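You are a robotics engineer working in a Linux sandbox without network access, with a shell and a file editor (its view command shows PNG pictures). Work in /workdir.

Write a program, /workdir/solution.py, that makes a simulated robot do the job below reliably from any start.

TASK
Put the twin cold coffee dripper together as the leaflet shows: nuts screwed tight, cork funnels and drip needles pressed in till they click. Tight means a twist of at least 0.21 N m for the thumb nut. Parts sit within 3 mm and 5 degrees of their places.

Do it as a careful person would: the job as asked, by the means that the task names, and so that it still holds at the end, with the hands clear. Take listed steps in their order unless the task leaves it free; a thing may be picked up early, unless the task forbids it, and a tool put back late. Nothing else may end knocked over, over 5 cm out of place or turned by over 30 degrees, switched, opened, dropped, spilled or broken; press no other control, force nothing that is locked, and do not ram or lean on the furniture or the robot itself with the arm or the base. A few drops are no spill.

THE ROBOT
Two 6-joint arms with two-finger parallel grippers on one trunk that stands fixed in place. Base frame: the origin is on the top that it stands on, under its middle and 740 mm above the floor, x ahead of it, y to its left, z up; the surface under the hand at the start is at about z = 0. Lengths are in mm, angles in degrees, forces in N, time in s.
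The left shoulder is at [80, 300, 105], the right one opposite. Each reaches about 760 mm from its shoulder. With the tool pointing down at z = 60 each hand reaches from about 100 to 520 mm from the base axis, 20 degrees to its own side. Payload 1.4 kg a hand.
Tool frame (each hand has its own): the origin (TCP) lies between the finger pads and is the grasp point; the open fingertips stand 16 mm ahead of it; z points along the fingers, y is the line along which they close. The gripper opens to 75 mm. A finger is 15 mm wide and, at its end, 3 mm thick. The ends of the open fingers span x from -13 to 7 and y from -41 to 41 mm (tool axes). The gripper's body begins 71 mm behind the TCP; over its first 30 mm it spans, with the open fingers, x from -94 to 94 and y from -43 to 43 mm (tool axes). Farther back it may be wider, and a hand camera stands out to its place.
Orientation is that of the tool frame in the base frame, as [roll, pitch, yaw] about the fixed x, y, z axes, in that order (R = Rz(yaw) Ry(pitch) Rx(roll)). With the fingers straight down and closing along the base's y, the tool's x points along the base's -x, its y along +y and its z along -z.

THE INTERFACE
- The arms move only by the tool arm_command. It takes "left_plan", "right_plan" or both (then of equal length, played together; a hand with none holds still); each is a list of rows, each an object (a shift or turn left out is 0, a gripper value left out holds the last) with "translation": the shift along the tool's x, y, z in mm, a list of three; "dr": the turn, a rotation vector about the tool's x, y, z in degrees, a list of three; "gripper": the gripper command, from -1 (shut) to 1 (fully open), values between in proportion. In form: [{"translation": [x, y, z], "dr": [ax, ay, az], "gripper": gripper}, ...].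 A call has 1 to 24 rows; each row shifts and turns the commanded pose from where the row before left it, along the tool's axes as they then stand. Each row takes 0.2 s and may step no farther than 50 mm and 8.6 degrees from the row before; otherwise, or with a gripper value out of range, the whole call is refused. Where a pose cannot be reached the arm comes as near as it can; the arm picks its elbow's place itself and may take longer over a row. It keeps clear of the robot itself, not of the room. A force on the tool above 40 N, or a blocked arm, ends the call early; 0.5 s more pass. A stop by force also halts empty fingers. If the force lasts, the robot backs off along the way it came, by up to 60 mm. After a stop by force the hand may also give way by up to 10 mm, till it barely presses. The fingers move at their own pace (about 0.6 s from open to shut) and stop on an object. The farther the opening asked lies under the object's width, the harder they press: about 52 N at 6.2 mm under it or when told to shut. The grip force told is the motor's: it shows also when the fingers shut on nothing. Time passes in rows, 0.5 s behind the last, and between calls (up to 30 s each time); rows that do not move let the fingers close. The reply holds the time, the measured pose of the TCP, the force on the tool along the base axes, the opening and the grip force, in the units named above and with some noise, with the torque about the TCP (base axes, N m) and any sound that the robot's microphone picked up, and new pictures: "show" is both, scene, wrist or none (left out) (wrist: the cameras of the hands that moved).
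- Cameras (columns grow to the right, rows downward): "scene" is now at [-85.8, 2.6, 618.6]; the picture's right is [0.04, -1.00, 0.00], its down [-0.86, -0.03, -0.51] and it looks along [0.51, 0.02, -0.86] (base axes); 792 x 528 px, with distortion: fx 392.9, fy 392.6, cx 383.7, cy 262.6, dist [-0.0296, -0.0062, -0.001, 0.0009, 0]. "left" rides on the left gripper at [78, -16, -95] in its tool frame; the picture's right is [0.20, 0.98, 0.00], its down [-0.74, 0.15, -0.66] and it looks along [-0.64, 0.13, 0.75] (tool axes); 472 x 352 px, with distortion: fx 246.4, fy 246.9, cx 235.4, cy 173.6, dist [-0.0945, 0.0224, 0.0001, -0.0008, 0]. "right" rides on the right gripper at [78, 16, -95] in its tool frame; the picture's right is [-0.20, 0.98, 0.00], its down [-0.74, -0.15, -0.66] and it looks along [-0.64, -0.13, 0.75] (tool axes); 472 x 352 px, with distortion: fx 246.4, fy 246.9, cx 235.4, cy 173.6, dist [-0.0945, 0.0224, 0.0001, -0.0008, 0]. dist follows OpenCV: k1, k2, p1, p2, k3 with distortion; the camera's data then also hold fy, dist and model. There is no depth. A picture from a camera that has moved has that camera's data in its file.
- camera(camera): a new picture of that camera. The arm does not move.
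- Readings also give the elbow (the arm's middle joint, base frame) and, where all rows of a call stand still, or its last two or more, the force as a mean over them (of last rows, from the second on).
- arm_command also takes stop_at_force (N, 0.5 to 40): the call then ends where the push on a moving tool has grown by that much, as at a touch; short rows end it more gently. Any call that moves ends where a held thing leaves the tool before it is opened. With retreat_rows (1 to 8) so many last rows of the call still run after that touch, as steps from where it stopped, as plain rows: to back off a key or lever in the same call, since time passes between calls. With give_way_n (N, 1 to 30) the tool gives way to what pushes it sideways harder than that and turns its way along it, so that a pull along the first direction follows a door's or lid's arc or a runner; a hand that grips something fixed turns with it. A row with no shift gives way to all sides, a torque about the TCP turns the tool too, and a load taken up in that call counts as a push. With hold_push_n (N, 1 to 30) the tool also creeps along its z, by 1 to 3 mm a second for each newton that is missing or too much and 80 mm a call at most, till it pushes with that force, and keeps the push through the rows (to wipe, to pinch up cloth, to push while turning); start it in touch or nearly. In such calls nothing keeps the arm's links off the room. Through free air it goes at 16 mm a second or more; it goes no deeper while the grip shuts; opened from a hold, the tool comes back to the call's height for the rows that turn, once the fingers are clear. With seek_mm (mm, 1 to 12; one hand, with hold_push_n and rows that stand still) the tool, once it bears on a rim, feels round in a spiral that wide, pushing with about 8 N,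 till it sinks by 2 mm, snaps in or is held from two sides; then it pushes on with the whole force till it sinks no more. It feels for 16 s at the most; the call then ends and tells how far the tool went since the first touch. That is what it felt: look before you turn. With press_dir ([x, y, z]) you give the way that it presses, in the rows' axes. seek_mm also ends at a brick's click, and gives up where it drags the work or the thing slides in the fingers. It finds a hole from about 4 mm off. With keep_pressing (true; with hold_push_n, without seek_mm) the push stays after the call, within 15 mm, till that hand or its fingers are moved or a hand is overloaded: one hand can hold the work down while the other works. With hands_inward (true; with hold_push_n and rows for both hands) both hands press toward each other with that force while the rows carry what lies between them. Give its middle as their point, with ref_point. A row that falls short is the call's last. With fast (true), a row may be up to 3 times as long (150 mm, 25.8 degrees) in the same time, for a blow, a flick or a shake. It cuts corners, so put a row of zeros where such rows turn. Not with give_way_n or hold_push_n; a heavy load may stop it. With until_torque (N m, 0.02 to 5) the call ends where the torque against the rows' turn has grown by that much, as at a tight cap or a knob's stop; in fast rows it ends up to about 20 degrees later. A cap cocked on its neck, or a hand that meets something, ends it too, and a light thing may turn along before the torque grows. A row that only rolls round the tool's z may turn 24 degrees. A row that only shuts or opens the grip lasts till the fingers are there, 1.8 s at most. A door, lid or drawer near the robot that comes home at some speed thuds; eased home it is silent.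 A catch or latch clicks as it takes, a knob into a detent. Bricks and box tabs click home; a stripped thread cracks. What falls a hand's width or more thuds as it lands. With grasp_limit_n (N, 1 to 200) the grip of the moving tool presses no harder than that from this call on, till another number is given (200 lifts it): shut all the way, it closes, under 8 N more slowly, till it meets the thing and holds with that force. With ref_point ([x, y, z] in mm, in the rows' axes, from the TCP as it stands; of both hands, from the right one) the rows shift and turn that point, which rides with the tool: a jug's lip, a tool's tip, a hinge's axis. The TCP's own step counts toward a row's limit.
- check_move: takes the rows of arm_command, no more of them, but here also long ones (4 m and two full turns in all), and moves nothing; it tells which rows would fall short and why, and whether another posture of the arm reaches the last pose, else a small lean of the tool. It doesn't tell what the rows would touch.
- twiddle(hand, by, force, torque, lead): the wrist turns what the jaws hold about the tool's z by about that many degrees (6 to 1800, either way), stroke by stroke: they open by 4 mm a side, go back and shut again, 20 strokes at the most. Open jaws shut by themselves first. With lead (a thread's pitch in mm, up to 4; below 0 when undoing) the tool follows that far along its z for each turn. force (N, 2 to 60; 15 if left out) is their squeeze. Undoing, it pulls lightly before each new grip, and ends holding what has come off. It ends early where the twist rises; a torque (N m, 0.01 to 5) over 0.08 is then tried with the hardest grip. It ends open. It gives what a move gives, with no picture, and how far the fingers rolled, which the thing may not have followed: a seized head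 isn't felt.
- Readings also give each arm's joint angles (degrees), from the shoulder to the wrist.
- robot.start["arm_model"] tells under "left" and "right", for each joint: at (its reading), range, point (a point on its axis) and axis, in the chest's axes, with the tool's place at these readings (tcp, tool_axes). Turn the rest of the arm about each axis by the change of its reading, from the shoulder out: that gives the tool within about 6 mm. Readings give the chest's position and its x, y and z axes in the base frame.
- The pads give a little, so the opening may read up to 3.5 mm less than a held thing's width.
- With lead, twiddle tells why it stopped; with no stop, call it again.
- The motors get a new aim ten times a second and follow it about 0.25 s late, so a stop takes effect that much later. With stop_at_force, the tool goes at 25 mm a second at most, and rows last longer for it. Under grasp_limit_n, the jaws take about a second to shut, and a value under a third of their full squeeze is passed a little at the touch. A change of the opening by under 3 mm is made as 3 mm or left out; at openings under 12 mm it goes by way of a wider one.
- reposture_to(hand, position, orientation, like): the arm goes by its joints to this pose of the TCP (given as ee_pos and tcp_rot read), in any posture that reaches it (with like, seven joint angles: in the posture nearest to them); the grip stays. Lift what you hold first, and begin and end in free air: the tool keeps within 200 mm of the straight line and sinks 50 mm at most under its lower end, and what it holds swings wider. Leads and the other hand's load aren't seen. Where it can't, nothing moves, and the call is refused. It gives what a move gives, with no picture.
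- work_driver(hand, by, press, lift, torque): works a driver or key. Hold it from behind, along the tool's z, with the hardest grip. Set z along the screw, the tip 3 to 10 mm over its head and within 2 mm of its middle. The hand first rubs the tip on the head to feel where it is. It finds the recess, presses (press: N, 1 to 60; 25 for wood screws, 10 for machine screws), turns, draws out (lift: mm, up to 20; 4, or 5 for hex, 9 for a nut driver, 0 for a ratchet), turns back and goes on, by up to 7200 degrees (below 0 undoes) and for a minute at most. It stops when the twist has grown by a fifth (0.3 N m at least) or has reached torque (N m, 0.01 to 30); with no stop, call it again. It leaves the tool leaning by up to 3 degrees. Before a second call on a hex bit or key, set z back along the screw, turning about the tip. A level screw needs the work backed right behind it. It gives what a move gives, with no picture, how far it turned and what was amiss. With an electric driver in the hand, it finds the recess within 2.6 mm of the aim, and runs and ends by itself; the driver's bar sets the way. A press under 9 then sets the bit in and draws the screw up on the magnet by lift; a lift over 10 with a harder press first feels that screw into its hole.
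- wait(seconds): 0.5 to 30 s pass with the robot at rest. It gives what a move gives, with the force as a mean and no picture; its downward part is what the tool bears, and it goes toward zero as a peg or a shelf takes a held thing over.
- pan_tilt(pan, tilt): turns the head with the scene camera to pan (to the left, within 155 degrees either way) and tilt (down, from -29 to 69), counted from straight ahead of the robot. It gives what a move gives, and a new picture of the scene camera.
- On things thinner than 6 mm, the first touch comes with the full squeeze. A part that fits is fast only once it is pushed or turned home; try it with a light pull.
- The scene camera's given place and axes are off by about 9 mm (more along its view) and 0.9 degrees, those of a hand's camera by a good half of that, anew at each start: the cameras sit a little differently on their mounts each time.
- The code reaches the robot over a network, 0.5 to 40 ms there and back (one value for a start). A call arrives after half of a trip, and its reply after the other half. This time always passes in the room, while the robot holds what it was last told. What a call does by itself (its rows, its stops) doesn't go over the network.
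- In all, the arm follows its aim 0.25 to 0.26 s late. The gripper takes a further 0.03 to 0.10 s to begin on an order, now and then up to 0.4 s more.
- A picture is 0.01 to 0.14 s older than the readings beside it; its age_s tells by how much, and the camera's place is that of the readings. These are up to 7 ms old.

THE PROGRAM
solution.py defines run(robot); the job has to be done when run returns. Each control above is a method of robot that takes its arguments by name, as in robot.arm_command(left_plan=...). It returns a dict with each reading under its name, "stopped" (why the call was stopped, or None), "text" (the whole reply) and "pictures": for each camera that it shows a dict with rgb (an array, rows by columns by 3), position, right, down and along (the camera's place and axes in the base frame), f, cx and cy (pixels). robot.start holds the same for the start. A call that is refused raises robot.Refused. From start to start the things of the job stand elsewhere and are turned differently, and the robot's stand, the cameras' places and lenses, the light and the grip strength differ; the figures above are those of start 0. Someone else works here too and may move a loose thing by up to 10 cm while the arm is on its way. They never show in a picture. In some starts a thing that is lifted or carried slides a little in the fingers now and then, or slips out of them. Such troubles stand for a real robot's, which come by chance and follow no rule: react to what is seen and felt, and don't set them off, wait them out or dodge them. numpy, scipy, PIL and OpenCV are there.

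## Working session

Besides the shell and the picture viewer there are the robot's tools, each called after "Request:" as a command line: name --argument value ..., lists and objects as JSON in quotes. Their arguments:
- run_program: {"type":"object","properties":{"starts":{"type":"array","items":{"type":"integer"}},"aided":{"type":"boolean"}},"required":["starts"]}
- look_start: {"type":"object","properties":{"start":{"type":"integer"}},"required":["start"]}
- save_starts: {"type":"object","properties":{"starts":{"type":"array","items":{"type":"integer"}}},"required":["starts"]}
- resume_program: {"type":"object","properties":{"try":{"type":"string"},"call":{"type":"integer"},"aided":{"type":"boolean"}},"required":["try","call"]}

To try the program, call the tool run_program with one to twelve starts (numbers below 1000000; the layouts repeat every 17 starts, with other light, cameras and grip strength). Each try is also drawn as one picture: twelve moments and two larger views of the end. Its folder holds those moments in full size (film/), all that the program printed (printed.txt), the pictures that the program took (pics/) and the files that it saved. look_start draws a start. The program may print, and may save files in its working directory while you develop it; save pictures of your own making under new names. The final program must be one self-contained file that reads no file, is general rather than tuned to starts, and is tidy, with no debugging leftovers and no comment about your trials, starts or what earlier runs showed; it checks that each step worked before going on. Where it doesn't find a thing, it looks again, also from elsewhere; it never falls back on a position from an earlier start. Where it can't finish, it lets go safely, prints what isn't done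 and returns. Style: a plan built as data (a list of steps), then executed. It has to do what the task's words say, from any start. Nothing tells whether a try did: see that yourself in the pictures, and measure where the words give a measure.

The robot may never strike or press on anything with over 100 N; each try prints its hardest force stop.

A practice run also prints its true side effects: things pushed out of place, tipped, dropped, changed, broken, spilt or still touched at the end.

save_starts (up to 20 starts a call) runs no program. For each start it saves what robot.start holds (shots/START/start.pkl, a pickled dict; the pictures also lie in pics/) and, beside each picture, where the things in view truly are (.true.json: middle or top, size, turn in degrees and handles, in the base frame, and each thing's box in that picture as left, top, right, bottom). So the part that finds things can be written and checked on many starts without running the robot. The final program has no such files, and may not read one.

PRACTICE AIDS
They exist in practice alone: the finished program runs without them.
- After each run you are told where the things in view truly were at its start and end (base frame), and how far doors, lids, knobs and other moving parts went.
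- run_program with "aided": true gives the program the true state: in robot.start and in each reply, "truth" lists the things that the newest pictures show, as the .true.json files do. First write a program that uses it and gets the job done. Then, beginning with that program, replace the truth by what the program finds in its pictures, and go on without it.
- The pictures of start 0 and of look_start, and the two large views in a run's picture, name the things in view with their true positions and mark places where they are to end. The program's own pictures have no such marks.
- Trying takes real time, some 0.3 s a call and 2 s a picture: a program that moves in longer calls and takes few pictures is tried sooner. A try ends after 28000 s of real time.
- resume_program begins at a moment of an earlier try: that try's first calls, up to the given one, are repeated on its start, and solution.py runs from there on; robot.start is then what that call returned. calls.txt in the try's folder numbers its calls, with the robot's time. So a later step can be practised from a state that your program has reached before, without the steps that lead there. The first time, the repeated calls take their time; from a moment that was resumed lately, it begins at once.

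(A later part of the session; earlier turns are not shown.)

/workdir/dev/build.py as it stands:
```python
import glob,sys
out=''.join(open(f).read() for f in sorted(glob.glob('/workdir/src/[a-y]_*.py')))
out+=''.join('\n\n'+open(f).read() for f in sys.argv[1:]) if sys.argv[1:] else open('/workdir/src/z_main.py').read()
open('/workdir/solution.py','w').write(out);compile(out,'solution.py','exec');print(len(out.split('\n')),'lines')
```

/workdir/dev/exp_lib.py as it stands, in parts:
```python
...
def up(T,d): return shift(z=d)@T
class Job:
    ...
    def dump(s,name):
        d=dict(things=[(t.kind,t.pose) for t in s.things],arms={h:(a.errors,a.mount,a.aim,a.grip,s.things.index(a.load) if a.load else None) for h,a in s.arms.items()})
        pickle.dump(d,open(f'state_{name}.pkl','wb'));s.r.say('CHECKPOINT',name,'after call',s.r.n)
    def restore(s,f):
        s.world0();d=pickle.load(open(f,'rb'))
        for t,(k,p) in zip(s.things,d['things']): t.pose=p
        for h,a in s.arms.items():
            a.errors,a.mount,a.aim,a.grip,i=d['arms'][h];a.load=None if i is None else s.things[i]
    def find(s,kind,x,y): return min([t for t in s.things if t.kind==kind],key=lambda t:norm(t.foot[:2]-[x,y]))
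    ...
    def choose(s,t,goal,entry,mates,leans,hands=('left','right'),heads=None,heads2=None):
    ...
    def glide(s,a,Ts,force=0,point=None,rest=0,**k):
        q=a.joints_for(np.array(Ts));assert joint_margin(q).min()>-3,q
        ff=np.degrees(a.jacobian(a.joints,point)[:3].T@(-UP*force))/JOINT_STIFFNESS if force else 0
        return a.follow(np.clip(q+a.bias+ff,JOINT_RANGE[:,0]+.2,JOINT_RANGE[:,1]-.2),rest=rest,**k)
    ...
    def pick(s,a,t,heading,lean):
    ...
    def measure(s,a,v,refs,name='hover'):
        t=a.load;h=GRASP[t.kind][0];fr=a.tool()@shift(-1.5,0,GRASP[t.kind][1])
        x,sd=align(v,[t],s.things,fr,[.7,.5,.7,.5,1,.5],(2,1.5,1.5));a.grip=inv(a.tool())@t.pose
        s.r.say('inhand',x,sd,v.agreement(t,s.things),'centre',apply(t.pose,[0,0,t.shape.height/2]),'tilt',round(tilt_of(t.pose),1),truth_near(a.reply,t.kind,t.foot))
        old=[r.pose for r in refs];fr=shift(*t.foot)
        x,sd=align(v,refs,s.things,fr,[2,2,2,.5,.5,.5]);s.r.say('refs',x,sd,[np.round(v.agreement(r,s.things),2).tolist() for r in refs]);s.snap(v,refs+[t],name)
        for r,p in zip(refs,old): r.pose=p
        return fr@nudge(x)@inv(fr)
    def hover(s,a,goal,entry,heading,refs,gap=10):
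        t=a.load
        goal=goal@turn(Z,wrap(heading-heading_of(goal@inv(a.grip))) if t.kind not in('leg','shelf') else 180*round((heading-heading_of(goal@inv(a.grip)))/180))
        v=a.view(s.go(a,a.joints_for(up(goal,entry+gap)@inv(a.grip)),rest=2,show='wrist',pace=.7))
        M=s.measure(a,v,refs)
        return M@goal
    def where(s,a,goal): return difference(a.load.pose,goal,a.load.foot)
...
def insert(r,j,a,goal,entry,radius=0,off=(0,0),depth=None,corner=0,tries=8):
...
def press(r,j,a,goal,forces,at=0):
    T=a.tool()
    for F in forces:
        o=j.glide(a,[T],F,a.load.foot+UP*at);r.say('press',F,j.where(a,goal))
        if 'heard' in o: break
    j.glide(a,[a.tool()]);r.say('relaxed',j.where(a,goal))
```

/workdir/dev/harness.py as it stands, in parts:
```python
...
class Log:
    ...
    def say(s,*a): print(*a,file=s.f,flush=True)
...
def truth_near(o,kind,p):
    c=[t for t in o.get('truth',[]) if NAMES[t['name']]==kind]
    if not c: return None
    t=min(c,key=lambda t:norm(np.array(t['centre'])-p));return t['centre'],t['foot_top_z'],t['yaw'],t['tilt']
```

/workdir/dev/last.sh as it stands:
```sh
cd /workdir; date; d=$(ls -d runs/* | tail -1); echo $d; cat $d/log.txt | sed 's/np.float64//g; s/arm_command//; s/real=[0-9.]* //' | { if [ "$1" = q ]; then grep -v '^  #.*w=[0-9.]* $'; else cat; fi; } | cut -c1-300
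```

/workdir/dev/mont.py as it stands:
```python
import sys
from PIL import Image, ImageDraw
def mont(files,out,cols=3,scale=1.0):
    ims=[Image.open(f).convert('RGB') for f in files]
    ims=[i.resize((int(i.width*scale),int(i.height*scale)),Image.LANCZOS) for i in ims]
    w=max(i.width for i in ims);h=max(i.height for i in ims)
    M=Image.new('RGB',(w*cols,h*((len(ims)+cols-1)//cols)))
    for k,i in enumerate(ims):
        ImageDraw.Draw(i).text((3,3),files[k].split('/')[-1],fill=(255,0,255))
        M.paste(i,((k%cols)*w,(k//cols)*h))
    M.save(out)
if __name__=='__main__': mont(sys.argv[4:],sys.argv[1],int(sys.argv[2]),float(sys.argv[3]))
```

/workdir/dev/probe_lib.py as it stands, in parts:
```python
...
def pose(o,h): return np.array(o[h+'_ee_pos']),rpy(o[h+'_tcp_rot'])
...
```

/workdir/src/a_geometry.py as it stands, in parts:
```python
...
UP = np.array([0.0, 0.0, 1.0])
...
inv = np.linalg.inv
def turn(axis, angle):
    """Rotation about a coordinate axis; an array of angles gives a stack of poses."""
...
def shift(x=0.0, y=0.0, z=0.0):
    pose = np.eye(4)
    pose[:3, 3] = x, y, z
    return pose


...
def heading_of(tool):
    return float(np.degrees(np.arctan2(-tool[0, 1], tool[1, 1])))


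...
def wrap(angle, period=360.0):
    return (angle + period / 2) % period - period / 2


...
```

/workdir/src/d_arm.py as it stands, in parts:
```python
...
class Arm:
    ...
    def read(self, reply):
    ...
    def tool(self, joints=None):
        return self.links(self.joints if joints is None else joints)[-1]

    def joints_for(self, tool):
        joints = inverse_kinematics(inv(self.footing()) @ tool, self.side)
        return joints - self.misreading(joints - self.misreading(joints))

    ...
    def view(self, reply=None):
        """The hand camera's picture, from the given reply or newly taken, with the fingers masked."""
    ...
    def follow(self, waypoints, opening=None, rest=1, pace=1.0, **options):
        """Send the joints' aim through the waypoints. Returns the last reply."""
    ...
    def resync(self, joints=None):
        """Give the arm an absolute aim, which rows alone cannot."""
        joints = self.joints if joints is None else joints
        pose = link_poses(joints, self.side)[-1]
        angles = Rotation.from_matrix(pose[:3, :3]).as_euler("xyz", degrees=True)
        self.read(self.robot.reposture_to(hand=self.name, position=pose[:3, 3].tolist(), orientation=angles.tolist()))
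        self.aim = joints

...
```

View /workdir/start0/pics/000_scene.png

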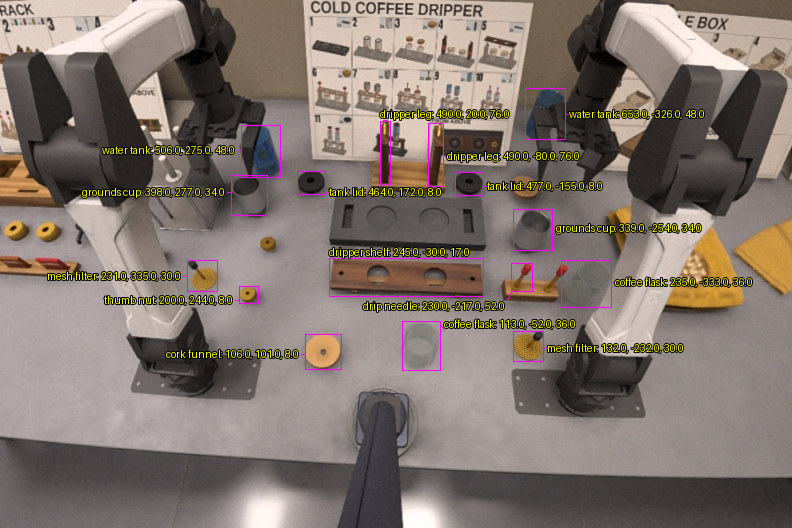

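View /workdir/runs/017_start0/film.png

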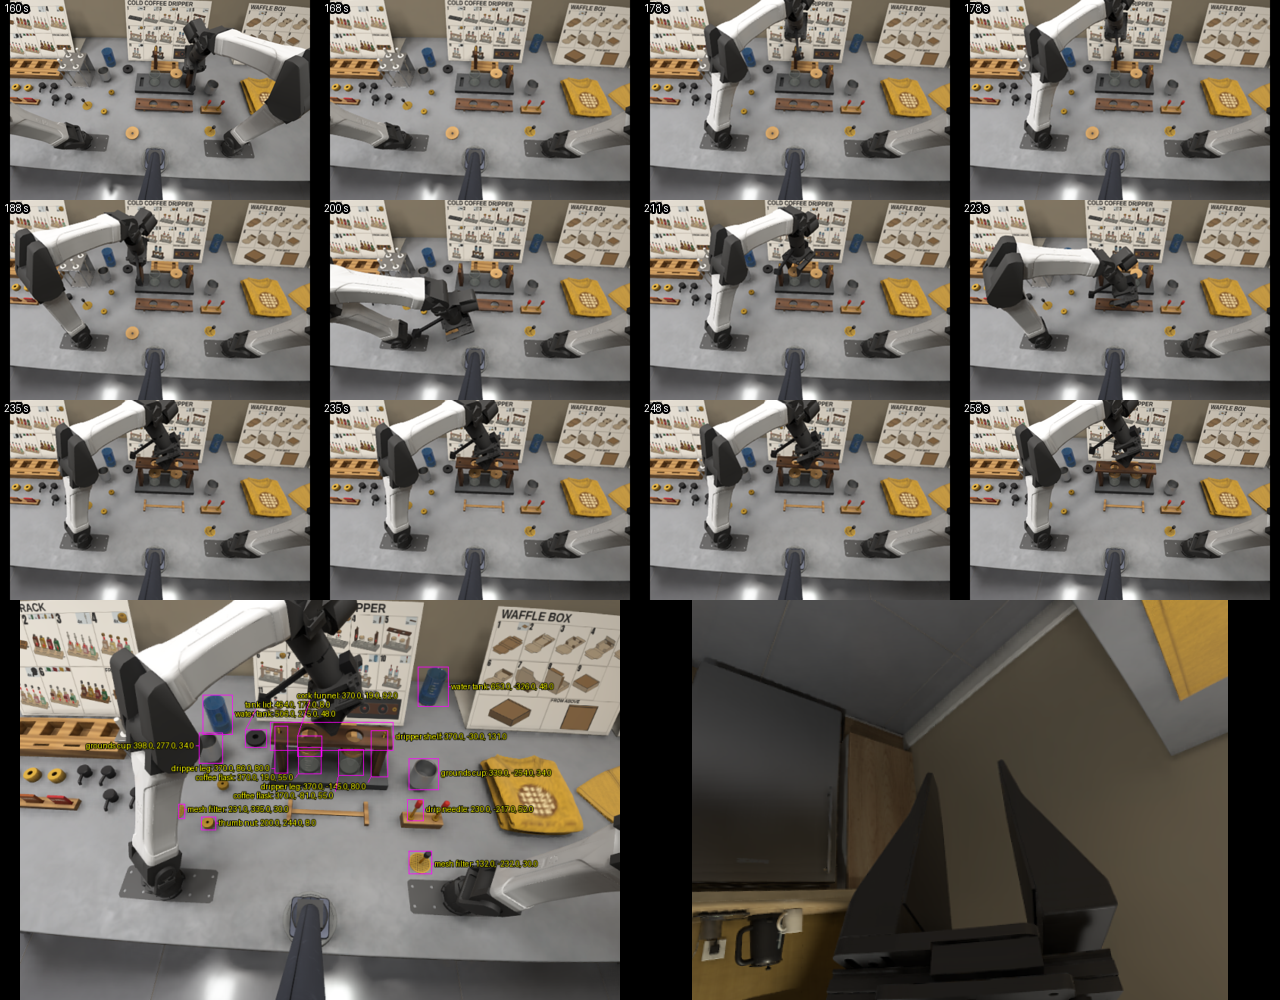

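```bash
cd /workdir && sh dev/last.sh q | tail -50; python3 - <<'E'
import pickle
s=pickle.load(open('shots/0/start.pkl','rb'))
print(s.keys()); print(s['text'][:3000]); print(s['arm_model'])
E
```

```text
inhand [-0.36  0.05  0.43 -0.1  -0.18  0.02] [0.28 0.13 0.38 0.33 0.32 0.5 ] (0.8455284552845529, 123) centre [371.56  21.24 112.32] tilt 0.7 ([371.0, 21.0, 113.0], [105.0, 121.0], -165.0, 0)
refs [-0.04  0.35 -0.66 -0.24 -0.52  0.07] [0.16 0.12 0.21 0.08 0.11 0.06] [[0.87, 274.0], [0.93, 112.0]]
settle [[0.6, -1.3, 1.3], [-0.7, 0.2, -3.4], [-1.3, 1.2, -2.4]] rot [-0.44 -0.45 -0.18] bias [ 0.2  -0.37  0.22 -0.08  0.29  0.23]
try 0 [ 0.73  0.6   2.56 -0.25  0.38  0.09]
press 8 [ 0.31  0.99  1.62 -0.26  0.51  0.08]
press 16 [-0.02  1.41  0.46 -0.14  0.67  0.08]
  #13  left t=214.9 rows=1 F=[1.3, -2.1, 20.1] M=[0.13, -0.28, 0.04] w=54.6 {'heard': 'snap'}
press 22 [-0.18  1.42 -0.71 -0.09  0.88  0.06]
relaxed [-0.64 -0.21  0.91 -0.41  0.64 -0.16]
released cork [370.   19.   83.4] ([370.0, 19.0, 92.0], [84.0, 100.0], -165.0, 0)
CHECKPOINT cork2 after call 17
choice ((55.934193878283835), 'left', 30, [((31.277999802119457), (-90.0), (53.2), array([ 7.9, 20.4, 30.8])), ((30.656194076164383), (-90.0), (10.6), array([19.2, 36.1, 53.6]))])
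route 2 0.0
look shelf [ 0.2   1.02  0.17 -0.    0.   -0.23] [0.05 0.29 0.14 0.   0.   0.05] (0.8470254957507082, 353) [245.2  -28.98  12.17] ([245.0, -30.0, 17.0], [12.0, 22.0], -90.0, 0)
settle [[2.9, 0.8, 7.1], [-0.2, 0.3, -2.2]] rot [-0.09 -0.16  0.16] bias [-0.21  0.69  0.44 -0.66  0.38  0.26]
gripped 57.3 52.3
route 3 0.1
inhand [-0.28  0.08  0.37  0.25 -0.04  0.12] [0.27 0.05 0.22 0.24 0.04 0.14] (0.7182044887780549, 401) centre [368.11 -29.32 165.56] tilt 0.9 ([369.0, -32.0, 165.0], [158.0, 172.0], -90.0, 1)
refs [-1.04 -0.82 -0.1  -0.12 -0.02 -0.14] [1.22 1.4  1.38 0.28 0.26 0.24] [[0.0, 0.0], [0.0, 0.0], [0.89, 74.0], [0.9, 59.0], [0.81, 54.0]]
CHECKPOINT shelfhover after call 23
settle [[0.9, -1.3, -2.9], [1.0, -0.9, -3.0], [-0.2, 0.4, -2.9]] rot [-0.4  -0.26 -0.07] bias [ 0.23 -0.96  0.59 -0.09  0.49  0.07]
try 0 [-0.77  0.89 26.94 -0.47 -0.72  0.01]
settle [[-3.6, 3.4, 1.9], [-0.6, 0.8, 2.3], [-1.0, -0.5, 0.9]] rot [-0.01 -0.16  0.1 ] bias [ 0.25  0.39 -0.73  0.04  0.68  0.08]
try 1 [ 0.23 -1.2  26.79 -0.86 -0.56 -0.11]
settle [[-1.1, 0.6, -1.7]] rot [ 0.19 -0.32  0.21] bias [ 0.25  0.39 -0.73  0.04  0.68  0.08]
try 2 [ 0.91 -3.27 26.64 -1.06 -0.47 -0.17]
settle [[-2.6, -1.0, -0.8], [-0.2, -0.4, 0.9]] rot [ 0.18 -0.24 -0.04] bias [ 0.36  0.43 -0.95  0.02  0.38  0.37]
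try 3 [ 3.49 -0.77 26.96 -1.13 -0.65 -0.17]
settle [[0.9, 2.0, 0.1], [1.3, 0.2, 2.6], [1.1, -0.6, 1.3]] rot [ 0.11  0.01 -0.21] bias [-0.18  0.76 -1.12  0.12 -0.32 -0.32]
try 4 [ 0.33 -4.26 26.79 -1.18 -0.73 -0.01]
settle [[-1.1, -3.2, -1.1], [-0.1, -1.4, -0.8], [0.3, -1.0, -0.7]] rot [-0.1  -0.09 -0.16] bias [ 0.1   0.35 -0.89  0.4  -0.59  0.3 ]
try 5 [ 3.53 -6.14 26.62 -1.24 -0.73 -0.32]
settle [[1.9, -2.6, -1.0], [1.8, -2.4, -0.8], [-0.1, 2.3, -2.6]] rot [-0.91 -0.19 -0.04] bias [ 0.13 -0.84  0.57  0.26 -0.87  0.35]
try 6 [-0.89  6.35 15.67  1.01  0.09  0.09]
down [ 1.05  1.34  2.51 -0.65 -0.57 -0.31]
released shelf [370. -30. 126.] ([370.0, -30.0, 131.0], [126.0, 136.0], -90.0, 0)
CHECKPOINT shelf after call 52
choice ((-480.74915736539987), 'left', 0, [((29.44863758204117), (0.0), (26.1), array([ 4.5, 17. , 25.1])), ((-507.197794947441), (-160.0), (-6.5), array([-99., -99., -99.]))])
Traceback (most recent call last):
  File "solution.py", line 869, in run
    try: experiment(r,j)
         ~~~~~~~~~~^^^^^
  File "solution.py", line 910, in experiment
    a,lean,h1,h2=j.choose(t,goal,8,[],[0],['left'])
                 ~~~~~~~~^^^^^^^^^^^^^^^^^^^^^^^^^^
  File "solution.py", line 820, in choose
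    assert b[0]>-50
           ^^^^^^^^
AssertionError

dict_keys(['stopped', 'text', 'clock', 'left_ee_pos', 'left_tcp_rot', 'left_contact_force', 'left_moment', 'left_grip_width', 'left_gripper_force', 'left_joint angles', 'left_elbow', 'right_ee_pos', 'right_tcp_rot', 'right_contact_force', 'right_moment', 'right_grip_width', 'right_gripper_force', 'right_joint angles', 'right_elbow', 'chest position', 'chest axes', 'head pan, tilt', 'pictures', 'arm_model'])
clock: 0.0
left_ee_pos: [394.8, 296.3, 116.6]
left_tcp_rot: [-179.8, -1.4, -179.8]
left_contact_force: [-0.3, 0.4, 0.3]
left_moment: [0.0, 0.03, -0.02]
left_grip_width: 75.0
left_gripper_force: 0.3
left_joint angles: [0.5, 25.3, 0.0, 75.8, 80.4, 89.8, 0.6]
left_elbow: [193.0, 298.9, 344.1]
right_ee_pos: [397.9, -296.4, 120.8]
right_tcp_rot: [179.6, -1.6, -179.2]
right_contact_force: [0.4, -0.5, -0.4]
right_moment: [0.0, -0.05, 0.02]
right_grip_width: 75.0
right_gripper_force: 0.1
right_joint angles: [0.5, 26.2, 0.0, 73.5, 81.8, 89.6, -0.3]
right_elbow: [197.3, -299.2, 342.2]
chest position: [-0.1, -0.0, 105.1]
chest axes: [[1.0, 0.0, 0.0], [0.0, 1.0, 0.0], [0.0, 0.0, 1.0]]
head pan, tilt: [2.0, 59.1]
{'left': {'at': [0.46, 25.27, 0.0, 75.78, 80.36, 89.77, 0.64], 'range': [[-148.0, 173.0], [-88.0, 118.0], [0.0, 0.0], [2.0, 175.0], [-88.0, 88.0], [2.0, 178.0], [-118.0, 118.0]], 'point': [[60.0, 300.0, -40.9], [80.0, 299.8, 0.0], [80.0, 299.8, 0.0], [192.7, 298.9, 238.8], [444.6, 296.9, 250.7], [482.3, 296.6, 175.8], [442.0, 296.8, 141.4]], 'axis': [[0.0, 0.0, -1.0], [0.008, 1.0, 0.0], [0.0, 0.0, 0.0], [0.008, 1.0, 0.0], [0.008, 1.0, 0.0], [0.9997, -0.008, -0.0245], [0.0245, 0.0039, 0.9997]], 'slides': [False, False, False, False, False, False, False], 'tcp': [394.8, 296.2, 11.6], 'tool_axes': [[-0.9997, -0.0033, 0.0245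], [-0.0034, 1.0, -0.0038], [-0.0245, -0.0039, -0.9997]]}, 'right': {'at': [0.47, 26.21, 0.0, 73.5, 81.84, 89.59, -0.3], 'range': [[-148.0, 173.0], [-88.0, 118.0], [0.0, 0.0], [2.0, 175.0], [-88.0, 88.0], [2.0, 178.0], [-118.0, 118.0]], 'point': [[60.0, -300.0, -40.9], [80.0, -299.8, 0.0], [80.0, -299.8, 0.0], [196.6, -298.9, 236.9], [448.2, -296.8, 254.7], [485.7, -296.5, 179.7], [445.2, -296.6, 145.5]], 'axis': [[0.0, 0.0, 1.0], [-0.0082, 1.0, 0.0], [0.0, 0.0, 0.0], [-0.0082, 1.0, 0.0], [-0.0082, 1.0, 0.0], [-0.9996, -0.0081, 0.0271], [-0.0272, 0.0069, -0.9996]], 'slides': [False, False, False, False, False, False, False], 'tcp': [397.7, -296.3, 15.7], 'tool_axes': [[-0.9995, -0.0133, 0.0271], [-0.0131, 0.9999, 0.0072], [-0.0272, 0.0069, -0.9996]]}}
```

```bash
cd /workdir && cat > dev/e4.py <<'E'
def stroke(r,j,a,g,h0,h1,z,force,n=None,**k):
    t=a.load;base=g@turn(Z,-heading_of(g@inv(a.grip)))
    hs=np.linspace(h0,h1,int(abs(h1-h0)/7)+2)[1:]
    return j.glide(a,[up(base@turn(Z,h),z)@inv(a.grip) for h in hs],force,g[:3,3]+UP*z,**k)
def experiment(r,j):
    j.restore('/workdir/runs/017_start0/state_shelf.pkl');L,R=j.arms['left'],j.arms['right']
    t=j.find('nut',200,244);goal=j.base.pose@shift(0,115,136)
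    a,lean,h1,h2=j.choose(t,goal,16,[],[22],['left'],None,[10])
    j.pick(a,t,h1,lean);g=j.hover(a,goal,16,h2,[x for x in j.things if x.kind in('shelf','leg')],6);j.dump('nuthover')
    insert(r,j,a,g,16,tries=1,depth=9);press(r,j,a,g,(3,6));j.dump('nuton')
    r.say(truth_near(r.camera(camera='left'),'nut',g[:3,3]))
    z=j.where(a,g)[2]
    for h in range(10,-90,-25):
        o=stroke(r,j,a,g,h,h-25,z,3,show='wrist');r.say('turned',h-25,j.where(a,g),truth_near(o,'nut',g[:3,3]),a.aim-a.joints)
    j.dump('nutturned')
    o=j.glide(a,[up(a.tool(),8)],show='wrist');r.say('pull',j.where(a,g),truth_near(o,'nut',g[:3,3]))
E
python3 dev/build.py dev/harness.py dev/exp_lib.py dev/e4.py
```

```text
916 lines
```

Request:
resume_program --try "017_start0" --call 155 --aided true

```text
start 0: the program ran to its end; ended at 284 s after 19 calls; force stops 0; side effects: cd nut0 is still touched; picture: runs/018_start0/film.png
truly, at the start (base frame, mm): dripper shelf middle [245.0, -30.0, 17.0], turned -90.0 degrees; dripper leg middle [490.0, 20.0, 76.0], turned -90.0 degrees; coffee flask middle [113.0, -52.0, 36.0], turned -65.0 degrees; grounds cup middle [398.0, 277.0, 34.0], turned -13.0 degrees; mesh filter middle [231.0, 335.0, 30.0], turned 12.0 degrees; water tank middle [506.0, 275.0, 48.0], turned -175.0 degrees; tank lid middle [464.0, 172.0, 8.0], turned 104.0 degrees; dripper leg middle [490.0, -80.0, 76.0], turned -90.0 degrees; coffee flask middle [235.0, -333.0, 36.0], turned -85.0 degrees; grounds cup middle [339.0, -254.0, 34.0], turned -24.0 degrees; mesh filter middle [132.0, -232.0, 30.0], turned -8.0 degrees; water tank middle [653.0, -326.0, 48.0], turned -99.0 degrees; tank lid middle [477.0, -155.0, 8.0], turned -170.0 degrees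; cork funnel middle [106.0, 101.0, 8.0], turned 166.0 degrees; thumb nut middle [200.0, 244.0, 8.0], turned -12.0 degrees; drip needle middle [230.0, -217.0, 52.0], turned 90.0 degrees
truly, at the end (base frame, mm): dripper shelf middle [370.0, -26.0, 131.0], turned -90.0 degrees; dripper leg middle [370.0, 88.0, 80.0], turned -90.0 degrees; coffee flask middle [370.0, 19.0, 55.0], turned -95.0 degrees; grounds cup middle [398.0, 277.0, 34.0], turned -13.0 degrees; mesh filter middle [231.0, 335.0, 30.0], turned 12.0 degrees; water tank middle [506.0, 275.0, 48.0], turned -175.0 degrees; tank lid middle [464.0, 172.0, 8.0], turned 104.0 degrees; dripper leg middle [370.0, -143.0, 80.0], turned -90.0 degrees; coffee flask middle [370.0, -81.0, 55.0], turned -26.0 degrees; grounds cup middle [339.0, -254.0, 34.0], turned -24.0 degrees; mesh filter middle [132.0, -232.0, 30.0], turned -8.0 degrees; water tank middle [653.0, -326.0, 48.0], turned -99.0 degrees; tank lid middle [477.0, -155.0, 8.0], turned -170.0 degrees; cork funnel middle [370.0, 19.0, 92.0], turned -165.0 degrees; thumb nut middle [373.0, 85.0, 169.0], turned -112.0 degrees; drip needle middle [230.0, -217.0, 52.0], turned 90.0 degrees
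```

```bash
cd /workdir && sh dev/last.sh
```

```text
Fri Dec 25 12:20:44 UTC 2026
runs/018_start0
choice ((44.40692930273688), 'left', 22, [((24.172759646187405), (10.0), (22.4), array([ 2.4, 14.9, 27.4])), ((23.834169656549477), (10.0), (8.8), array([ 2.4, 15.4, 21.3]))])
route 2 0.1
  #1  left t=262.3 rows=16 F=[1.3, -2.0, 0.9] M=[0.04, -0.01, 0.01] w=46.2 
look nut [ 0.73  0.31  0.08 -0.    0.    0.  ] [0.59 0.23 0.57 0.   0.   0.  ] (0.6705882352941176, 85) [200.73 244.31   0.08] ([200.0, 244.0, 8.0], [0.0, 16.0], -12.0, 0)
  #2  left t=263.6 rows=3 F=[0.3, 2.0, 2.2] M=[0.01, 0.07, -0.04] w=46.2 
  #3  left t=264.3 rows=1 F=[2.2, 1.5, 0.7] M=[-0.01, 0.03, -0.04] w=46.2 
settle [[1.9, -1.0, 3.9], [-0.6, -0.5, -1.6]] rot [ 0.1  -0.17  0.02] bias [-0.27 -0.17  0.77 -0.43 -0.4  -0.43]
  #4  left t=266.1 rows=5 F=[-0.3, 0.3, 1.2] M=[0.03, 0.01, -0.03] w=26.7 
gripped 26.7 51.4
  #5  left t=267.2 rows=3 F=[-0.3, -0.1, -2.6] M=[-0.04, -0.04, 0.01] w=26.7 
route 3 0.1
  #6  left t=271.4 rows=18 F=[-2.7, 1.7, -2.4] M=[-0.02, 0.04, -0.04] w=26.7 
inhand [ 0.15  0.09  0.05 -0.05 -0.31  0.02] [0.43 0.22 0.51 0.47 0.59 0.5 ] (0.75, 56) centre [363.51  85.35 166.5 ] tilt 0.3 ([363.0, 84.0, 166.0], [158.0, 174.0], -13.0, 1)
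refs [ 0.85  1.19  0.7   0.17 -0.1  -0.24] [0.21 0.18 0.22 0.18 0.18 0.17] [[0.86, 269.0], [0.68, 72.0], [0.0, 0.0]]
CHECKPOINT nuthover after call 6
  #7  left t=272.3 rows=1 F=[-2.6, 0.8, -1.5] M=[0.0, 0.04, -0.04] w=26.7 
  #8  left t=273.1 rows=1 F=[-4.9, 2.2, -2.5] M=[-0.03, 0.01, 0.01] w=26.7 
  #9  left t=273.8 rows=1 F=[-0.4, -0.6, 0.2] M=[-0.04, 0.05, 0.02] w=26.7 
settle [[-6.2, -0.6, 1.6], [0.9, -0.7, -2.3], [1.3, -0.9, -1.7]] rot [-0.23 -0.1  -0.1 ] bias [ 0.33  0.32 -0.46 -0.28 -0.3   0.19]
  #10  left t=275.0 rows=3 F=[1.6, -2.1, 5.4] M=[0.05, 0.0, 0.03] w=26.7 
try 0 [ 2.85 -1.32 15.7  -0.7  -1.16  0.21]
  #11  left t=275.7 rows=1 F=[1.1, -1.0, 4.1] M=[0.03, 0.02, -0.01] w=26.7 
press 3 [ 2.45 -1.54 15.7  -0.7  -1.16  0.12]
  #12  left t=276.5 rows=1 F=[-1.7, 0.8, 4.5] M=[0.05, -0.04, -0.03] w=26.7 
press 6 [ 2.37 -1.34 15.34 -0.62 -1.05  0.15]
  #13  left t=277.2 rows=1 F=[-4.6, 4.0, -2.3] M=[-0.05, 0.01, -0.05] w=26.7 
relaxed [ 2.74 -2.35 15.77 -0.72 -1.07  0.11]
CHECKPOINT nuton after call 13
  #14 camera left t=None rows=0 F=None M=None w=None {'taken': ''}
([374.0, 83.0, 160.0], [152.0, 168.0], -12.0, 1)
  #15  left t=278.6 rows=4 F=[1.5, -2.0, 4.3] M=[0.06, -0.01, 0.08] w=26.7 
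turned -15 [  1.45  -3.27  15.74   0.09   0.14 -24.39] ([374.0, 82.0, 160.0], [152.0, 168.0], -37.0, 0) [ 0.44  0.14  1.42 -0.03  0.21  0.63]
  #16  left t=280.0 rows=4 F=[-1.3, 0.2, 2.9] M=[-0.01, -0.04, 0.07] w=26.7 
turned -40 [ -1.35  -3.65  15.39  -0.31   0.03 -49.58] ([373.0, 82.0, 160.0], [152.0, 168.0], -62.0, 0) [ 0.45  0.49  0.83  0.67 -0.37  0.6 ]
  #17  left t=281.5 rows=4 F=[-5.0, 1.7, -1.4] M=[-0.08, -0.05, 0.07] w=26.7 
turned -65 [ -0.78  -1.17  15.58  -0.03  -0.26 -74.5 ] ([372.0, 84.0, 160.0], [152.0, 168.0], -87.0, 0) [ 0.31  1.31 -0.22  1.29 -0.44  0.48]
  #18  left t=282.9 rows=4 F=[-5.3, 2.3, -1.4] M=[-0.02, -0.03, 0.06] w=26.7 
turned -90 [  0.19  -0.03  15.37   0.17   0.63 -99.59] ([371.0, 86.0, 160.0], [152.0, 168.0], -112.0, 0) [ 0.38  0.88  0.44  0.26 -0.39  0.4 ]
CHECKPOINT nutturned after call 18
  #19  left t=283.6 rows=1 F=[-2.9, 1.1, -2.4] M=[-0.04, 0.0, 0.03] w=26.7 
pull [ -1.06  -1.37  24.2    0.17   0.49 -99.56] ([373.0, 85.0, 169.0], [161.0, 177.0], -112.0, 1)
```

```bash
cd /workdir && python3 - <<'E'
import pickle
L=pickle.load(open('runs/018_start0/log.pkl','rb'))
for i,(n,k,o) in enumerate(L):
    tr=[t for t in o.get('truth',[]) if t['name'] in('dripper leg','dripper shelf')]
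    if o.get('pictures'): print(i,[(t['name'][8:],t['centre'],t['tilt'],t['foot_top_z']) for t in tr])
E
ls runs/018_start0 runs/018_start0/pics; python3 dev/mont.py /tmp/m.png 2 1 runs/018_start0/v02_hover.png runs/018_start0/v01_look.png
```

```text
0 [('shelf', [370.0, -30.0, 131.0], 0, [126.0, 136.0]), ('leg', [370.0, 86.0, 80.0], 0, [8.0, 152.0]), ('leg', [370.0, -145.0, 80.0], 0, [8.0, 152.0])]
1 [('shelf', [370.0, -30.0, 131.0], 0, [126.0, 136.0]), ('leg', [370.0, 86.0, 80.0], 0, [8.0, 152.0]), ('leg', [370.0, -145.0, 80.0], 0, [8.0, 152.0])]
6 [('shelf', [370.0, -30.0, 131.0], 0, [126.0, 136.0]), ('leg', [370.0, 86.0, 80.0], 0, [8.0, 152.0]), ('leg', [370.0, -145.0, 80.0], 0, [8.0, 152.0])]
14 [('shelf', [370.0, -30.0, 131.0], 0, [126.0, 136.0]), ('leg', [370.0, 85.0, 80.0], 0, [8.0, 152.0]), ('leg', [370.0, -145.0, 80.0], 0, [8.0, 152.0])]
15 [('shelf', [370.0, -30.0, 131.0], 0, [126.0, 136.0]), ('leg', [370.0, 86.0, 80.0], 0, [8.0, 152.0]), ('leg', [370.0, -145.0, 80.0], 0, [8.0, 152.0])]
16 [('shelf', [370.0, -30.0, 131.0], 0, [126.0, 136.0]), ('leg', [370.0, 86.0, 80.0], 0, [8.0, 152.0]), ('leg', [370.0, -145.0, 80.0], 0, [8.0, 152.0])]
17 [('shelf', [370.0, -27.0, 131.0], 0, [126.0, 136.0]), ('leg', [370.0, 87.0, 80.0], 2, [8.0, 152.0]), ('leg', [370.0, -144.0, 80.0], 1, [8.0, 152.0])]
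18 [('shelf', [370.0, -26.0, 131.0], 0, [126.0, 137.0]), ('leg', [370.0, 88.0, 80.0], 3, [8.0, 153.0]), ('leg', [370.0, -143.0, 80.0], 2, [8.0, 152.0])]
19 [('shelf', [370.0, -26.0, 131.0], 0, [126.0, 137.0]), ('leg', [370.0, 88.0, 80.0], 2, [8.0, 153.0]), ('leg', [370.0, -143.0, 80.0], 2, [8.0, 152.0])]
runs/018_start0:
calls.txt
film
film.png
log.pkl
log.txt
pics
printed.txt
solution.py
state_nuthover.pkl
state_nuton.pkl
state_nutturned.pkl
v01_look.png
v02_hover.png

runs/018_start0/pics:
193_left.json
193_left.png
194_left.json
194_left.png
200_left.json
200_left.png
209_left.json
209_left.png
210_left.json
210_left.png
211_left.json
211_left.png
212_left.json
212_left.png
213_left.json
213_left.png
214_left.json
214_left.png
```

View /workdir/runs/018_start0/v02_hover.png

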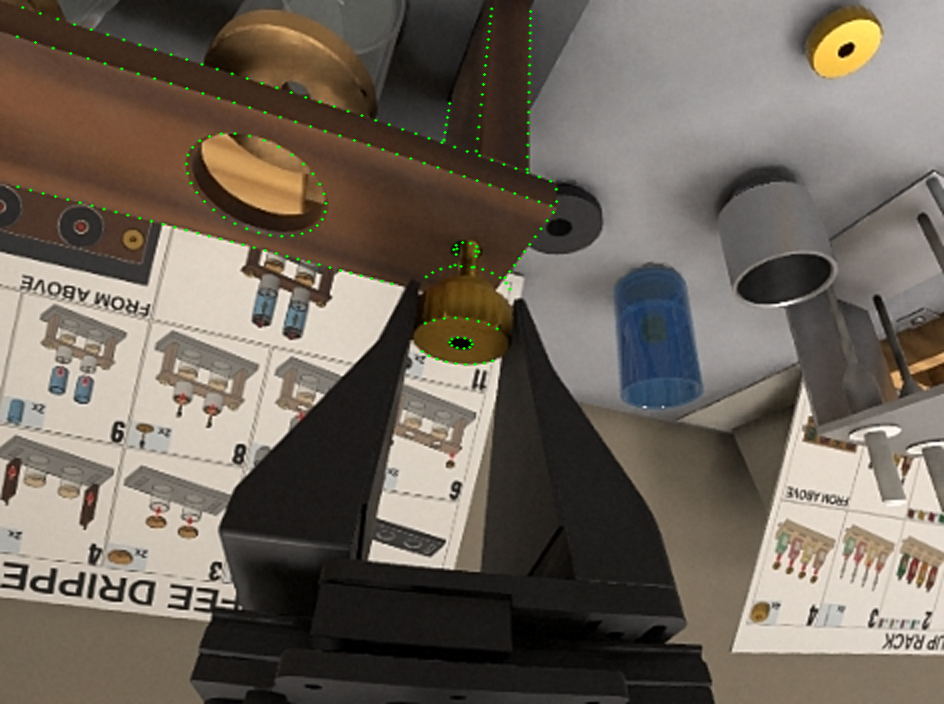

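```bash
cd /workdir
cat > dev/e4.py <<'E'
def stroke(r,j,a,g,h0,h1,z,force,n=None,**k):
    t=a.load;base=g@turn(Z,-heading_of(g@inv(a.grip)))
    hs=np.linspace(h0,h1,int(abs(h1-h0)/7)+2)[1:]
    return j.glide(a,[up(base@turn(Z,h),z)@inv(a.grip) for h in hs],force,g[:3,3]+UP*z,**k)
def experiment(r,j):
    j.restore('/workdir/runs/018_start0/state_nuthover.pkl');L,R=j.arms['left'],j.arms['right'];a=L;a.bias=np.zeros(6)
    goal=j.base.pose@shift(0,115,136);goal=goal@turn(Z,wrap(10-heading_of(goal@inv(a.grip))))
    refs=[x for x in j.things if x.kind in('shelf','leg')]
    g=j.measure(a,a.view(),refs)@goal;G=lambda z,o=(0,0):shift(*o,z)@g@inv(a.grip)
    rng=np.random.default_rng(0)
    for k in range(14):
        o=rng.normal(0,.5,2)
        j.glide(a,[G(23,o)]);j.glide(a,[G(20,o),G(18.5,o)]);e=j.where(a,g)
        j.glide(a,[G(z,o) for z in (16,14,12)]);w=j.where(a,g);r.say('peck',k,o,e[:3],w[:3],'IN' if w[2]<14.5 else '')
        if k%4==3: r.say(truth_near(r.camera(camera='left'),'nut',g[:3,3]),truth_near(r.log[-1][2],'leg',g[:3,3]))
        err=a.joints_for(G(18.5,o))-a.joints_for(G(e[2],e[:2]))
        a.bias=a.bias+.5*err
E
python3 dev/build.py dev/harness.py dev/exp_lib.py dev/e4.py
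```

```text
917 lines
```

Request:
resume_program --try "018_start0" --call 161 --aided true

```text
start 0: the program ran to its end; ended at 312 s after 46 calls; force stops 0; side effects: cd nut0 is still touched; picture: runs/019_start0/film.png
truly, at the start (base frame, mm): dripper shelf middle [245.0, -30.0, 17.0], turned -90.0 degrees; dripper leg middle [490.0, 20.0, 76.0], turned -90.0 degrees; coffee flask middle [113.0, -52.0, 36.0], turned -65.0 degrees; grounds cup middle [398.0, 277.0, 34.0], turned -13.0 degrees; mesh filter middle [231.0, 335.0, 30.0], turned 12.0 degrees; water tank middle [506.0, 275.0, 48.0], turned -175.0 degrees; tank lid middle [464.0, 172.0, 8.0], turned 104.0 degrees; dripper leg middle [490.0, -80.0, 76.0], turned -90.0 degrees; coffee flask middle [235.0, -333.0, 36.0], turned -85.0 degrees; grounds cup middle [339.0, -254.0, 34.0], turned -24.0 degrees; mesh filter middle [132.0, -232.0, 30.0], turned -8.0 degrees; water tank middle [653.0, -326.0, 48.0], turned -99.0 degrees; tank lid middle [477.0, -155.0, 8.0], turned -170.0 degrees; cork funnel middle [106.0, 101.0, 8.0], turned 166.0 degrees; thumb nut middle [200.0, 244.0, 8.0], turned -12.0 degrees; drip needle middle [230.0, -217.0, 52.0], turned 90.0 degrees
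truly, at the end (base frame, mm): dripper shelf middle [370.0, -30.0, 131.0], turned -91.0 degrees; dripper leg middle [370.0, 86.0, 80.0], turned -90.0 degrees; coffee flask middle [370.0, 19.0, 55.0], turned -95.0 degrees; grounds cup middle [398.0, 277.0, 34.0], turned -13.0 degrees; mesh filter middle [231.0, 335.0, 30.0], turned 12.0 degrees; water tank middle [506.0, 275.0, 48.0], turned -175.0 degrees; tank lid middle [464.0, 172.0, 8.0], turned 104.0 degrees; dripper leg middle [370.0, -145.0, 80.0], turned -90.0 degrees; coffee flask middle [370.0, -81.0, 55.0], turned -26.0 degrees; grounds cup middle [339.0, -254.0, 34.0], turned -24.0 degrees; mesh filter middle [132.0, -232.0, 30.0], turned -8.0 degrees; water tank middle [653.0, -326.0, 48.0], turned -99.0 degrees; cork funnel middle [370.0, 19.0, 92.0], turned -165.0 degrees; thumb nut middle [371.0, 86.0, 154.0], turned -12.0 degrees; drip needle middle [230.0, -217.0, 52.0], turned 90.0 degrees; cork funnel middle [370.0, -81.0, 92.0], turned 58.0 degrees
```

```bash
cd /workdir && sh dev/last.sh q
```

```text
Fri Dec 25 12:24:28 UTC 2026
runs/019_start0
  #1 camera left t=None rows=0 F=None M=None w=None {'taken': ''}
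inhand [ 0.16  0.28  0.05 -0.03 -0.07  0.01] [0.43 0.22 0.51 0.47 0.59 0.5 ] (0.6964285714285714, 56) centre [363.34  85.6  166.4 ] tilt 0.3 ([363.0, 84.0, 166.0], [158.0, 174.0], -13.0, 1)
refs [ 0.63  1.38  0.62  0.25 -0.13 -0.16] [0.21 0.19 0.21 0.17 0.18 0.17] [[0.86, 268.0], [0.61, 72.0], [0.0, 0.0]]
peck 0 [ 0.06 -0.07] [-2.5  -2.23 22.81] [-2.07 -2.   15.55] 
peck 1 [0.32 0.05] [-0.39 -1.13 20.19] [ 0.01 -1.86 15.72] 
peck 2 [-0.27  0.18] [-0.04 -1.5  18.55] [ 0.37 -0.11  8.01] IN
peck 3 [0.65 0.47] [ 1.3   0.27 17.75] [0.16 1.25 8.57] IN
  #14 camera left t=None rows=0 F=None M=None w=None {'taken': ''}
([371.0, 86.0, 153.0], [144.0, 161.0], -12.0, 1) ([370.0, 86.0, 80.0], [8.0, 152.0], -90.0, 0)
peck 4 [-0.35 -0.63] [ 0.45  0.42 16.38] [-0.23  0.4   8.21] IN
peck 5 [-0.31  0.02] [-0.04  0.4  16.04] [-0.12  0.81  7.48] IN
peck 6 [-1.16 -0.11] [-0.21  0.25 19.15] [ 0.03  0.34 11.62] IN
peck 7 [-0.62 -0.37] [-0.24 -0.15 19.69] [-0.27 -0.3  10.5 ] IN
  #27 camera left t=None rows=0 F=None M=None w=None {'taken': ''}
([371.0, 86.0, 155.0], [146.0, 163.0], -12.0, 1) ([370.0, 86.0, 80.0], [8.0, 152.0], -90.0, 0)
peck 8 [-0.27 -0.16] [-0.01 -0.79 18.29] [-0.05  0.52  9.91] IN
peck 9 [0.21 0.52] [ 0.17  0.5  15.24] [-0.22  0.19  8.15] IN
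peck 10 [-0.06  0.68] [-0.21  0.36 18.8 ] [0.18 0.5  8.35] IN
peck 11 [-0.33  0.18] [-0.22 -0.06 18.54] [-0.75 -0.22 10.15] IN
  #40 camera left t=None rows=0 F=None M=None w=None {'taken': ''}
([371.0, 86.0, 154.0], [146.0, 162.0], -12.0, 1) ([370.0, 86.0, 80.0], [8.0, 152.0], -90.0, 0)
peck 12 [0.45 0.05] [-0.08 -0.32 20.28] [ 0.14  0.44 11.17] IN
peck 13 [-0.37 -0.46] [-0.47  0.   16.88] [-0.34 -0.42  9.58] IN
```

```bash
cd /workdir && cat > dev/e4.py <<'E'
def stroke(r,j,a,g,h0,h1,z,force,n=None,**k):
    base=g@turn(Z,-heading_of(g@inv(a.grip)))
    hs=np.linspace(h0,h1,int(abs(h1-h0)/7.5)+2)[1:]
    return j.glide(a,[up(base@turn(Z,h),z)@inv(a.grip) for h in hs],force,g[:3,3]+UP*z,**k)
def experiment(r,j):
    j.restore('/workdir/runs/018_start0/state_nuthover.pkl');L,R=j.arms['left'],j.arms['right'];a=L;a.bias=np.zeros(6)
    a.read(r.start);a.resync()
    goal=j.base.pose@shift(0,115,136);goal=goal@turn(Z,wrap(10-heading_of(goal@inv(a.grip))))
    g=shift(.6,1.2,.2)@goal;G=lambda z,o=(0,0):shift(*o,z)@g@inv(a.grip)
    j.glide(a,[G(z) for z in (8,5,2,0)]);r.say(j.where(a,g))
    o=j.glide(a,[G(0)],4,g[:3,3],show='wrist');r.say(j.where(a,g),truth_near(o,'nut',g[:3,3]))
    j.dump('nutdown')
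    z=j.where(a,g)[2];h=10
    for n in range(6):
        for h2 in ([-40,-90] if n==0 else [-15,-90]):
            o=stroke(r,j,a,g,h,h2,z,2,show='wrist' if h2==-90 else 'none');h=h2;r.say('turned',h,j.where(a,g),truth_near(o,'nut',g[:3,3]) if h==-90 else '',a.aim-a.joints,o['left_moment'])
            if abs(o['left_moment'][2])>.3: j.dump('tight');return
        z=j.where(a,g)[2]
        if n==0:
            o=j.glide(a,[G(z)if 0 else a.tool()],-4,g[:3,3]);r.say('pull',j.where(a,g));j.glide(a,[up(a.tool(),z-j.where(a,g)[2])])
        a.follow([a.aim],opening=38,rest=2);stroke(r,j,a,g,h,60,z+.5,0);h=60;r.say('back',j.where(a,g))
        a.follow([a.aim],opening=0,rest=2);r.say('regrip',j.where(a,g),a.opening)
        j.dump(f'stroke{n}')
E
python3 dev/build.py dev/harness.py dev/exp_lib.py dev/e4.py
```

```text
923 lines
```

Request:
resume_program --try "019_start0" --call 207 --aided true

```text
start 0: the program ran to its end; ended at 321 s after 8 calls; force stops 0; side effects: none; picture: runs/020_start0/film.png
truly, at the start (base frame, mm): dripper shelf middle [245.0, -30.0, 17.0], turned -90.0 degrees; dripper leg middle [490.0, 20.0, 76.0], turned -90.0 degrees; coffee flask middle [113.0, -52.0, 36.0], turned -65.0 degrees; grounds cup middle [398.0, 277.0, 34.0], turned -13.0 degrees; mesh filter middle [231.0, 335.0, 30.0], turned 12.0 degrees; water tank middle [506.0, 275.0, 48.0], turned -175.0 degrees; tank lid middle [464.0, 172.0, 8.0], turned 104.0 degrees; dripper leg middle [490.0, -80.0, 76.0], turned -90.0 degrees; coffee flask middle [235.0, -333.0, 36.0], turned -85.0 degrees; grounds cup middle [339.0, -254.0, 34.0], turned -24.0 degrees; mesh filter middle [132.0, -232.0, 30.0], turned -8.0 degrees; water tank middle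 [653.0, -326.0, 48.0], turned -99.0 degrees; tank lid middle [477.0, -155.0, 8.0], turned -170.0 degrees; cork funnel middle [106.0, 101.0, 8.0], turned 166.0 degrees; thumb nut middle [200.0, 244.0, 8.0], turned -12.0 degrees; drip needle middle [230.0, -217.0, 52.0], turned 90.0 degrees
truly, at the end (base frame, mm): dripper shelf middle [370.0, -30.0, 131.0], turned -90.0 degrees; dripper leg middle [370.0, 85.0, 80.0], turned -91.0 degrees; coffee flask middle [370.0, 19.0, 55.0], turned -95.0 degrees; grounds cup middle [398.0, 277.0, 34.0], turned -13.0 degrees; mesh filter middle [231.0, 335.0, 30.0], turned 12.0 degrees; water tank middle [506.0, 275.0, 48.0], turned -175.0 degrees; tank lid middle [464.0, 172.0, 8.0], turned 104.0 degrees; dripper leg middle [370.0, -145.0, 80.0], turned -90.0 degrees; coffee flask middle [370.0, -81.0, 55.0], turned -26.0 degrees; grounds cup middle [339.0, -254.0, 34.0], turned -24.0 degrees; mesh filter middle [132.0, -232.0, 30.0], turned -8.0 degrees; water tank middle [653.0, -326.0, 48.0], turned -99.0 degrees; tank lid middle [477.0, -155.0, 8.0], turned -170.0 degrees; cork funnel middle [370.0, 19.0, 92.0], turned -165.0 degrees; thumb nut middle [370.0, 85.0, 150.0], turned -112.0 degrees; drip needle middle [230.0, -217.0, 52.0], turned 90.0 degrees
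CRASH
```

```bash
cd /workdir && sh dev/last.sh q
```

```text
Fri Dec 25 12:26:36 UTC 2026
runs/020_start0
[-0.98 -0.26  6.19 -0.25 -0.12 -0.28]
[-1.08  0.06  5.76 -0.18 -0.01 -0.25] ([370.0, 86.0, 150.0], [142.0, 158.0], -12.0, 0)
CHECKPOINT nutdown after call 3
turned -40 [ -0.71   0.46   5.9    0.05   0.1  -49.54]  [0.15 0.55 0.42 0.33 0.47 0.56] [0.0, -0.1, 0.09]
turned -90 [ -0.09   1.52   5.54   0.26  -0.22 -99.89] ([370.0, 85.0, 150.0], [142.0, 158.0], -112.0, 0) [ 0.23  1.16 -0.52  1.29  0.19  0.32] [-0.03, 0.0, 0.09]
pull [ -1.76   2.32   6.52   0.03  -0.34 -99.94]
Traceback (most recent call last):
  File "solution.py", line 869, in run
    try: experiment(r,j)
         ~~~~~~~~~~^^^^^
  File "solution.py", line 920, in experiment
    a.follow([a.aim],opening=38,rest=2);stroke(r,j,a,g,h,60,z+.5,0);h=60;r.say('back',j.where(a,g))
                                        ~~~~~~^^^^^^^^^^^^^^^^^^^^^
  File "solution.py", line 903, in stroke
    return j.glide(a,[up(base@turn(Z,h),z)@inv(a.grip) for h in hs],force,g[:3,3]+UP*z,**k)
           ~~~~~~~^^^^^^^^^^^^^^^^^^^^^^^^^^^^^^^^^^^^^^^^^^^^^^^^^^^^^^^^^^^^^^^^^^^^^^^^^
  File "solution.py", line 823, in glide
    q=a.joints_for(np.array(Ts));assert joint_margin(q).min()>-3,q
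                                        ^^^^^^^^^^^^^^^^^^^^^^^^
AssertionError: [[-29.34  19.16  74.14  76.41  19.58  50.4 ]
 [-29.67  17.88  76.02  73.66  17.68  42.86]
 [-30.05  16.78  77.63  71.28  15.52  35.41]
 [-30.48  15.88  78.95  69.31  13.13  28.06]
 [-30.94  15.17  79.98  67.77  10.56  20.8 ]
 [-31.43  14.67  80.71  66.66   7.85  13.6 ]
 [-31.93  14.37  81.15  65.99   5.04   6.46]
 [-32.45  14.28  81.28  65.78   2.19  -0.66]
 [-32.97  14.39  81.12  66.02  -0.66  -7.78]
 [-33.47  14.71  80.65  66.71  -3.46 -14.92]
 [-33.96  15.23  79.89  67.85  -6.16 -22.12]
 [-34.41  15.96  78.83  69.42  -8.73 -29.38]
 [-34.83  16.88  77.48  71.41 -11.1  -36.72]
 [-35.21  17.99  75.85  73.81 -13.25 -44.16]
 [-35.54  19.28  73.95  76.57 -15.14 -51.69]
 [-35.81  20.74  71.79  79.67 -16.72 -59.31]
 [-36.02  22.36  69.4   83.06 -17.98 -67.  ]
 [-36.17  24.11  66.79  86.68 -18.89 -74.72]
 [-36.26  25.98  63.99  90.46 -19.45 -82.46]
 [-36.29  27.94  61.04  94.35 -19.64 -90.17]
 [-36.26  29.96  57.95  98.29 -19.48 -97.82]]
```

```bash
cd /workdir && cat > dev/e4.py <<'E'
def stroke(r,j,a,g,h0,h1,z,force,step=7.5,**k):
    base=g@turn(Z,-heading_of(g@inv(a.grip)))
    hs=np.linspace(h0,h1,int(abs(h1-h0)/step)+2)[1:]
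    return j.glide(a,[up(base@turn(Z,h),z)@inv(a.grip) for h in hs],force,g[:3,3]+UP*z,**k)
def experiment(r,j):
    j.restore('/workdir/runs/020_start0/state_nutdown.pkl');L,R=j.arms['left'],j.arms['right'];a=L;a.bias=np.zeros(6)
    a.read(r.start);a.resync()
    goal=j.base.pose@shift(0,115,136);goal=goal@turn(Z,wrap(10-heading_of(goal@inv(a.grip))))
    g=shift(.2,1.4,.2)@goal;G=lambda z,o=(0,0):shift(*o,z)@g@inv(a.grip)
    z=5.7;h=-90
    for n in range(7):
        stroke(r,j,a,g,h,35,z+.5,0);h=35;r.say('back',j.where(a,g))
        a.follow([a.aim],opening=0,rest=2);r.say('regrip',j.where(a,g),a.opening);z0=j.where(a,g)[2]
        j.dump(f'stroke{n}')
        for h2 in [-10,-55,-100]:
            o=stroke(r,j,a,g,h,h2,z-.5,0,show='wrist' if h2==-100 else 'none');h=h2;r.say('turned',h,j.where(a,g),truth_near(o,'nut',g[:3,3]) if h==-100 else '',a.aim-a.joints,o['left_moment'])
            if abs(o['left_moment'][2])>.25: j.dump('tight');return
        z+=j.where(a,g)[2]-z0
        a.follow([a.aim],opening=40,rest=2)
E
python3 dev/build.py dev/harness.py dev/exp_lib.py dev/e4.py
```

```text
919 lines
```

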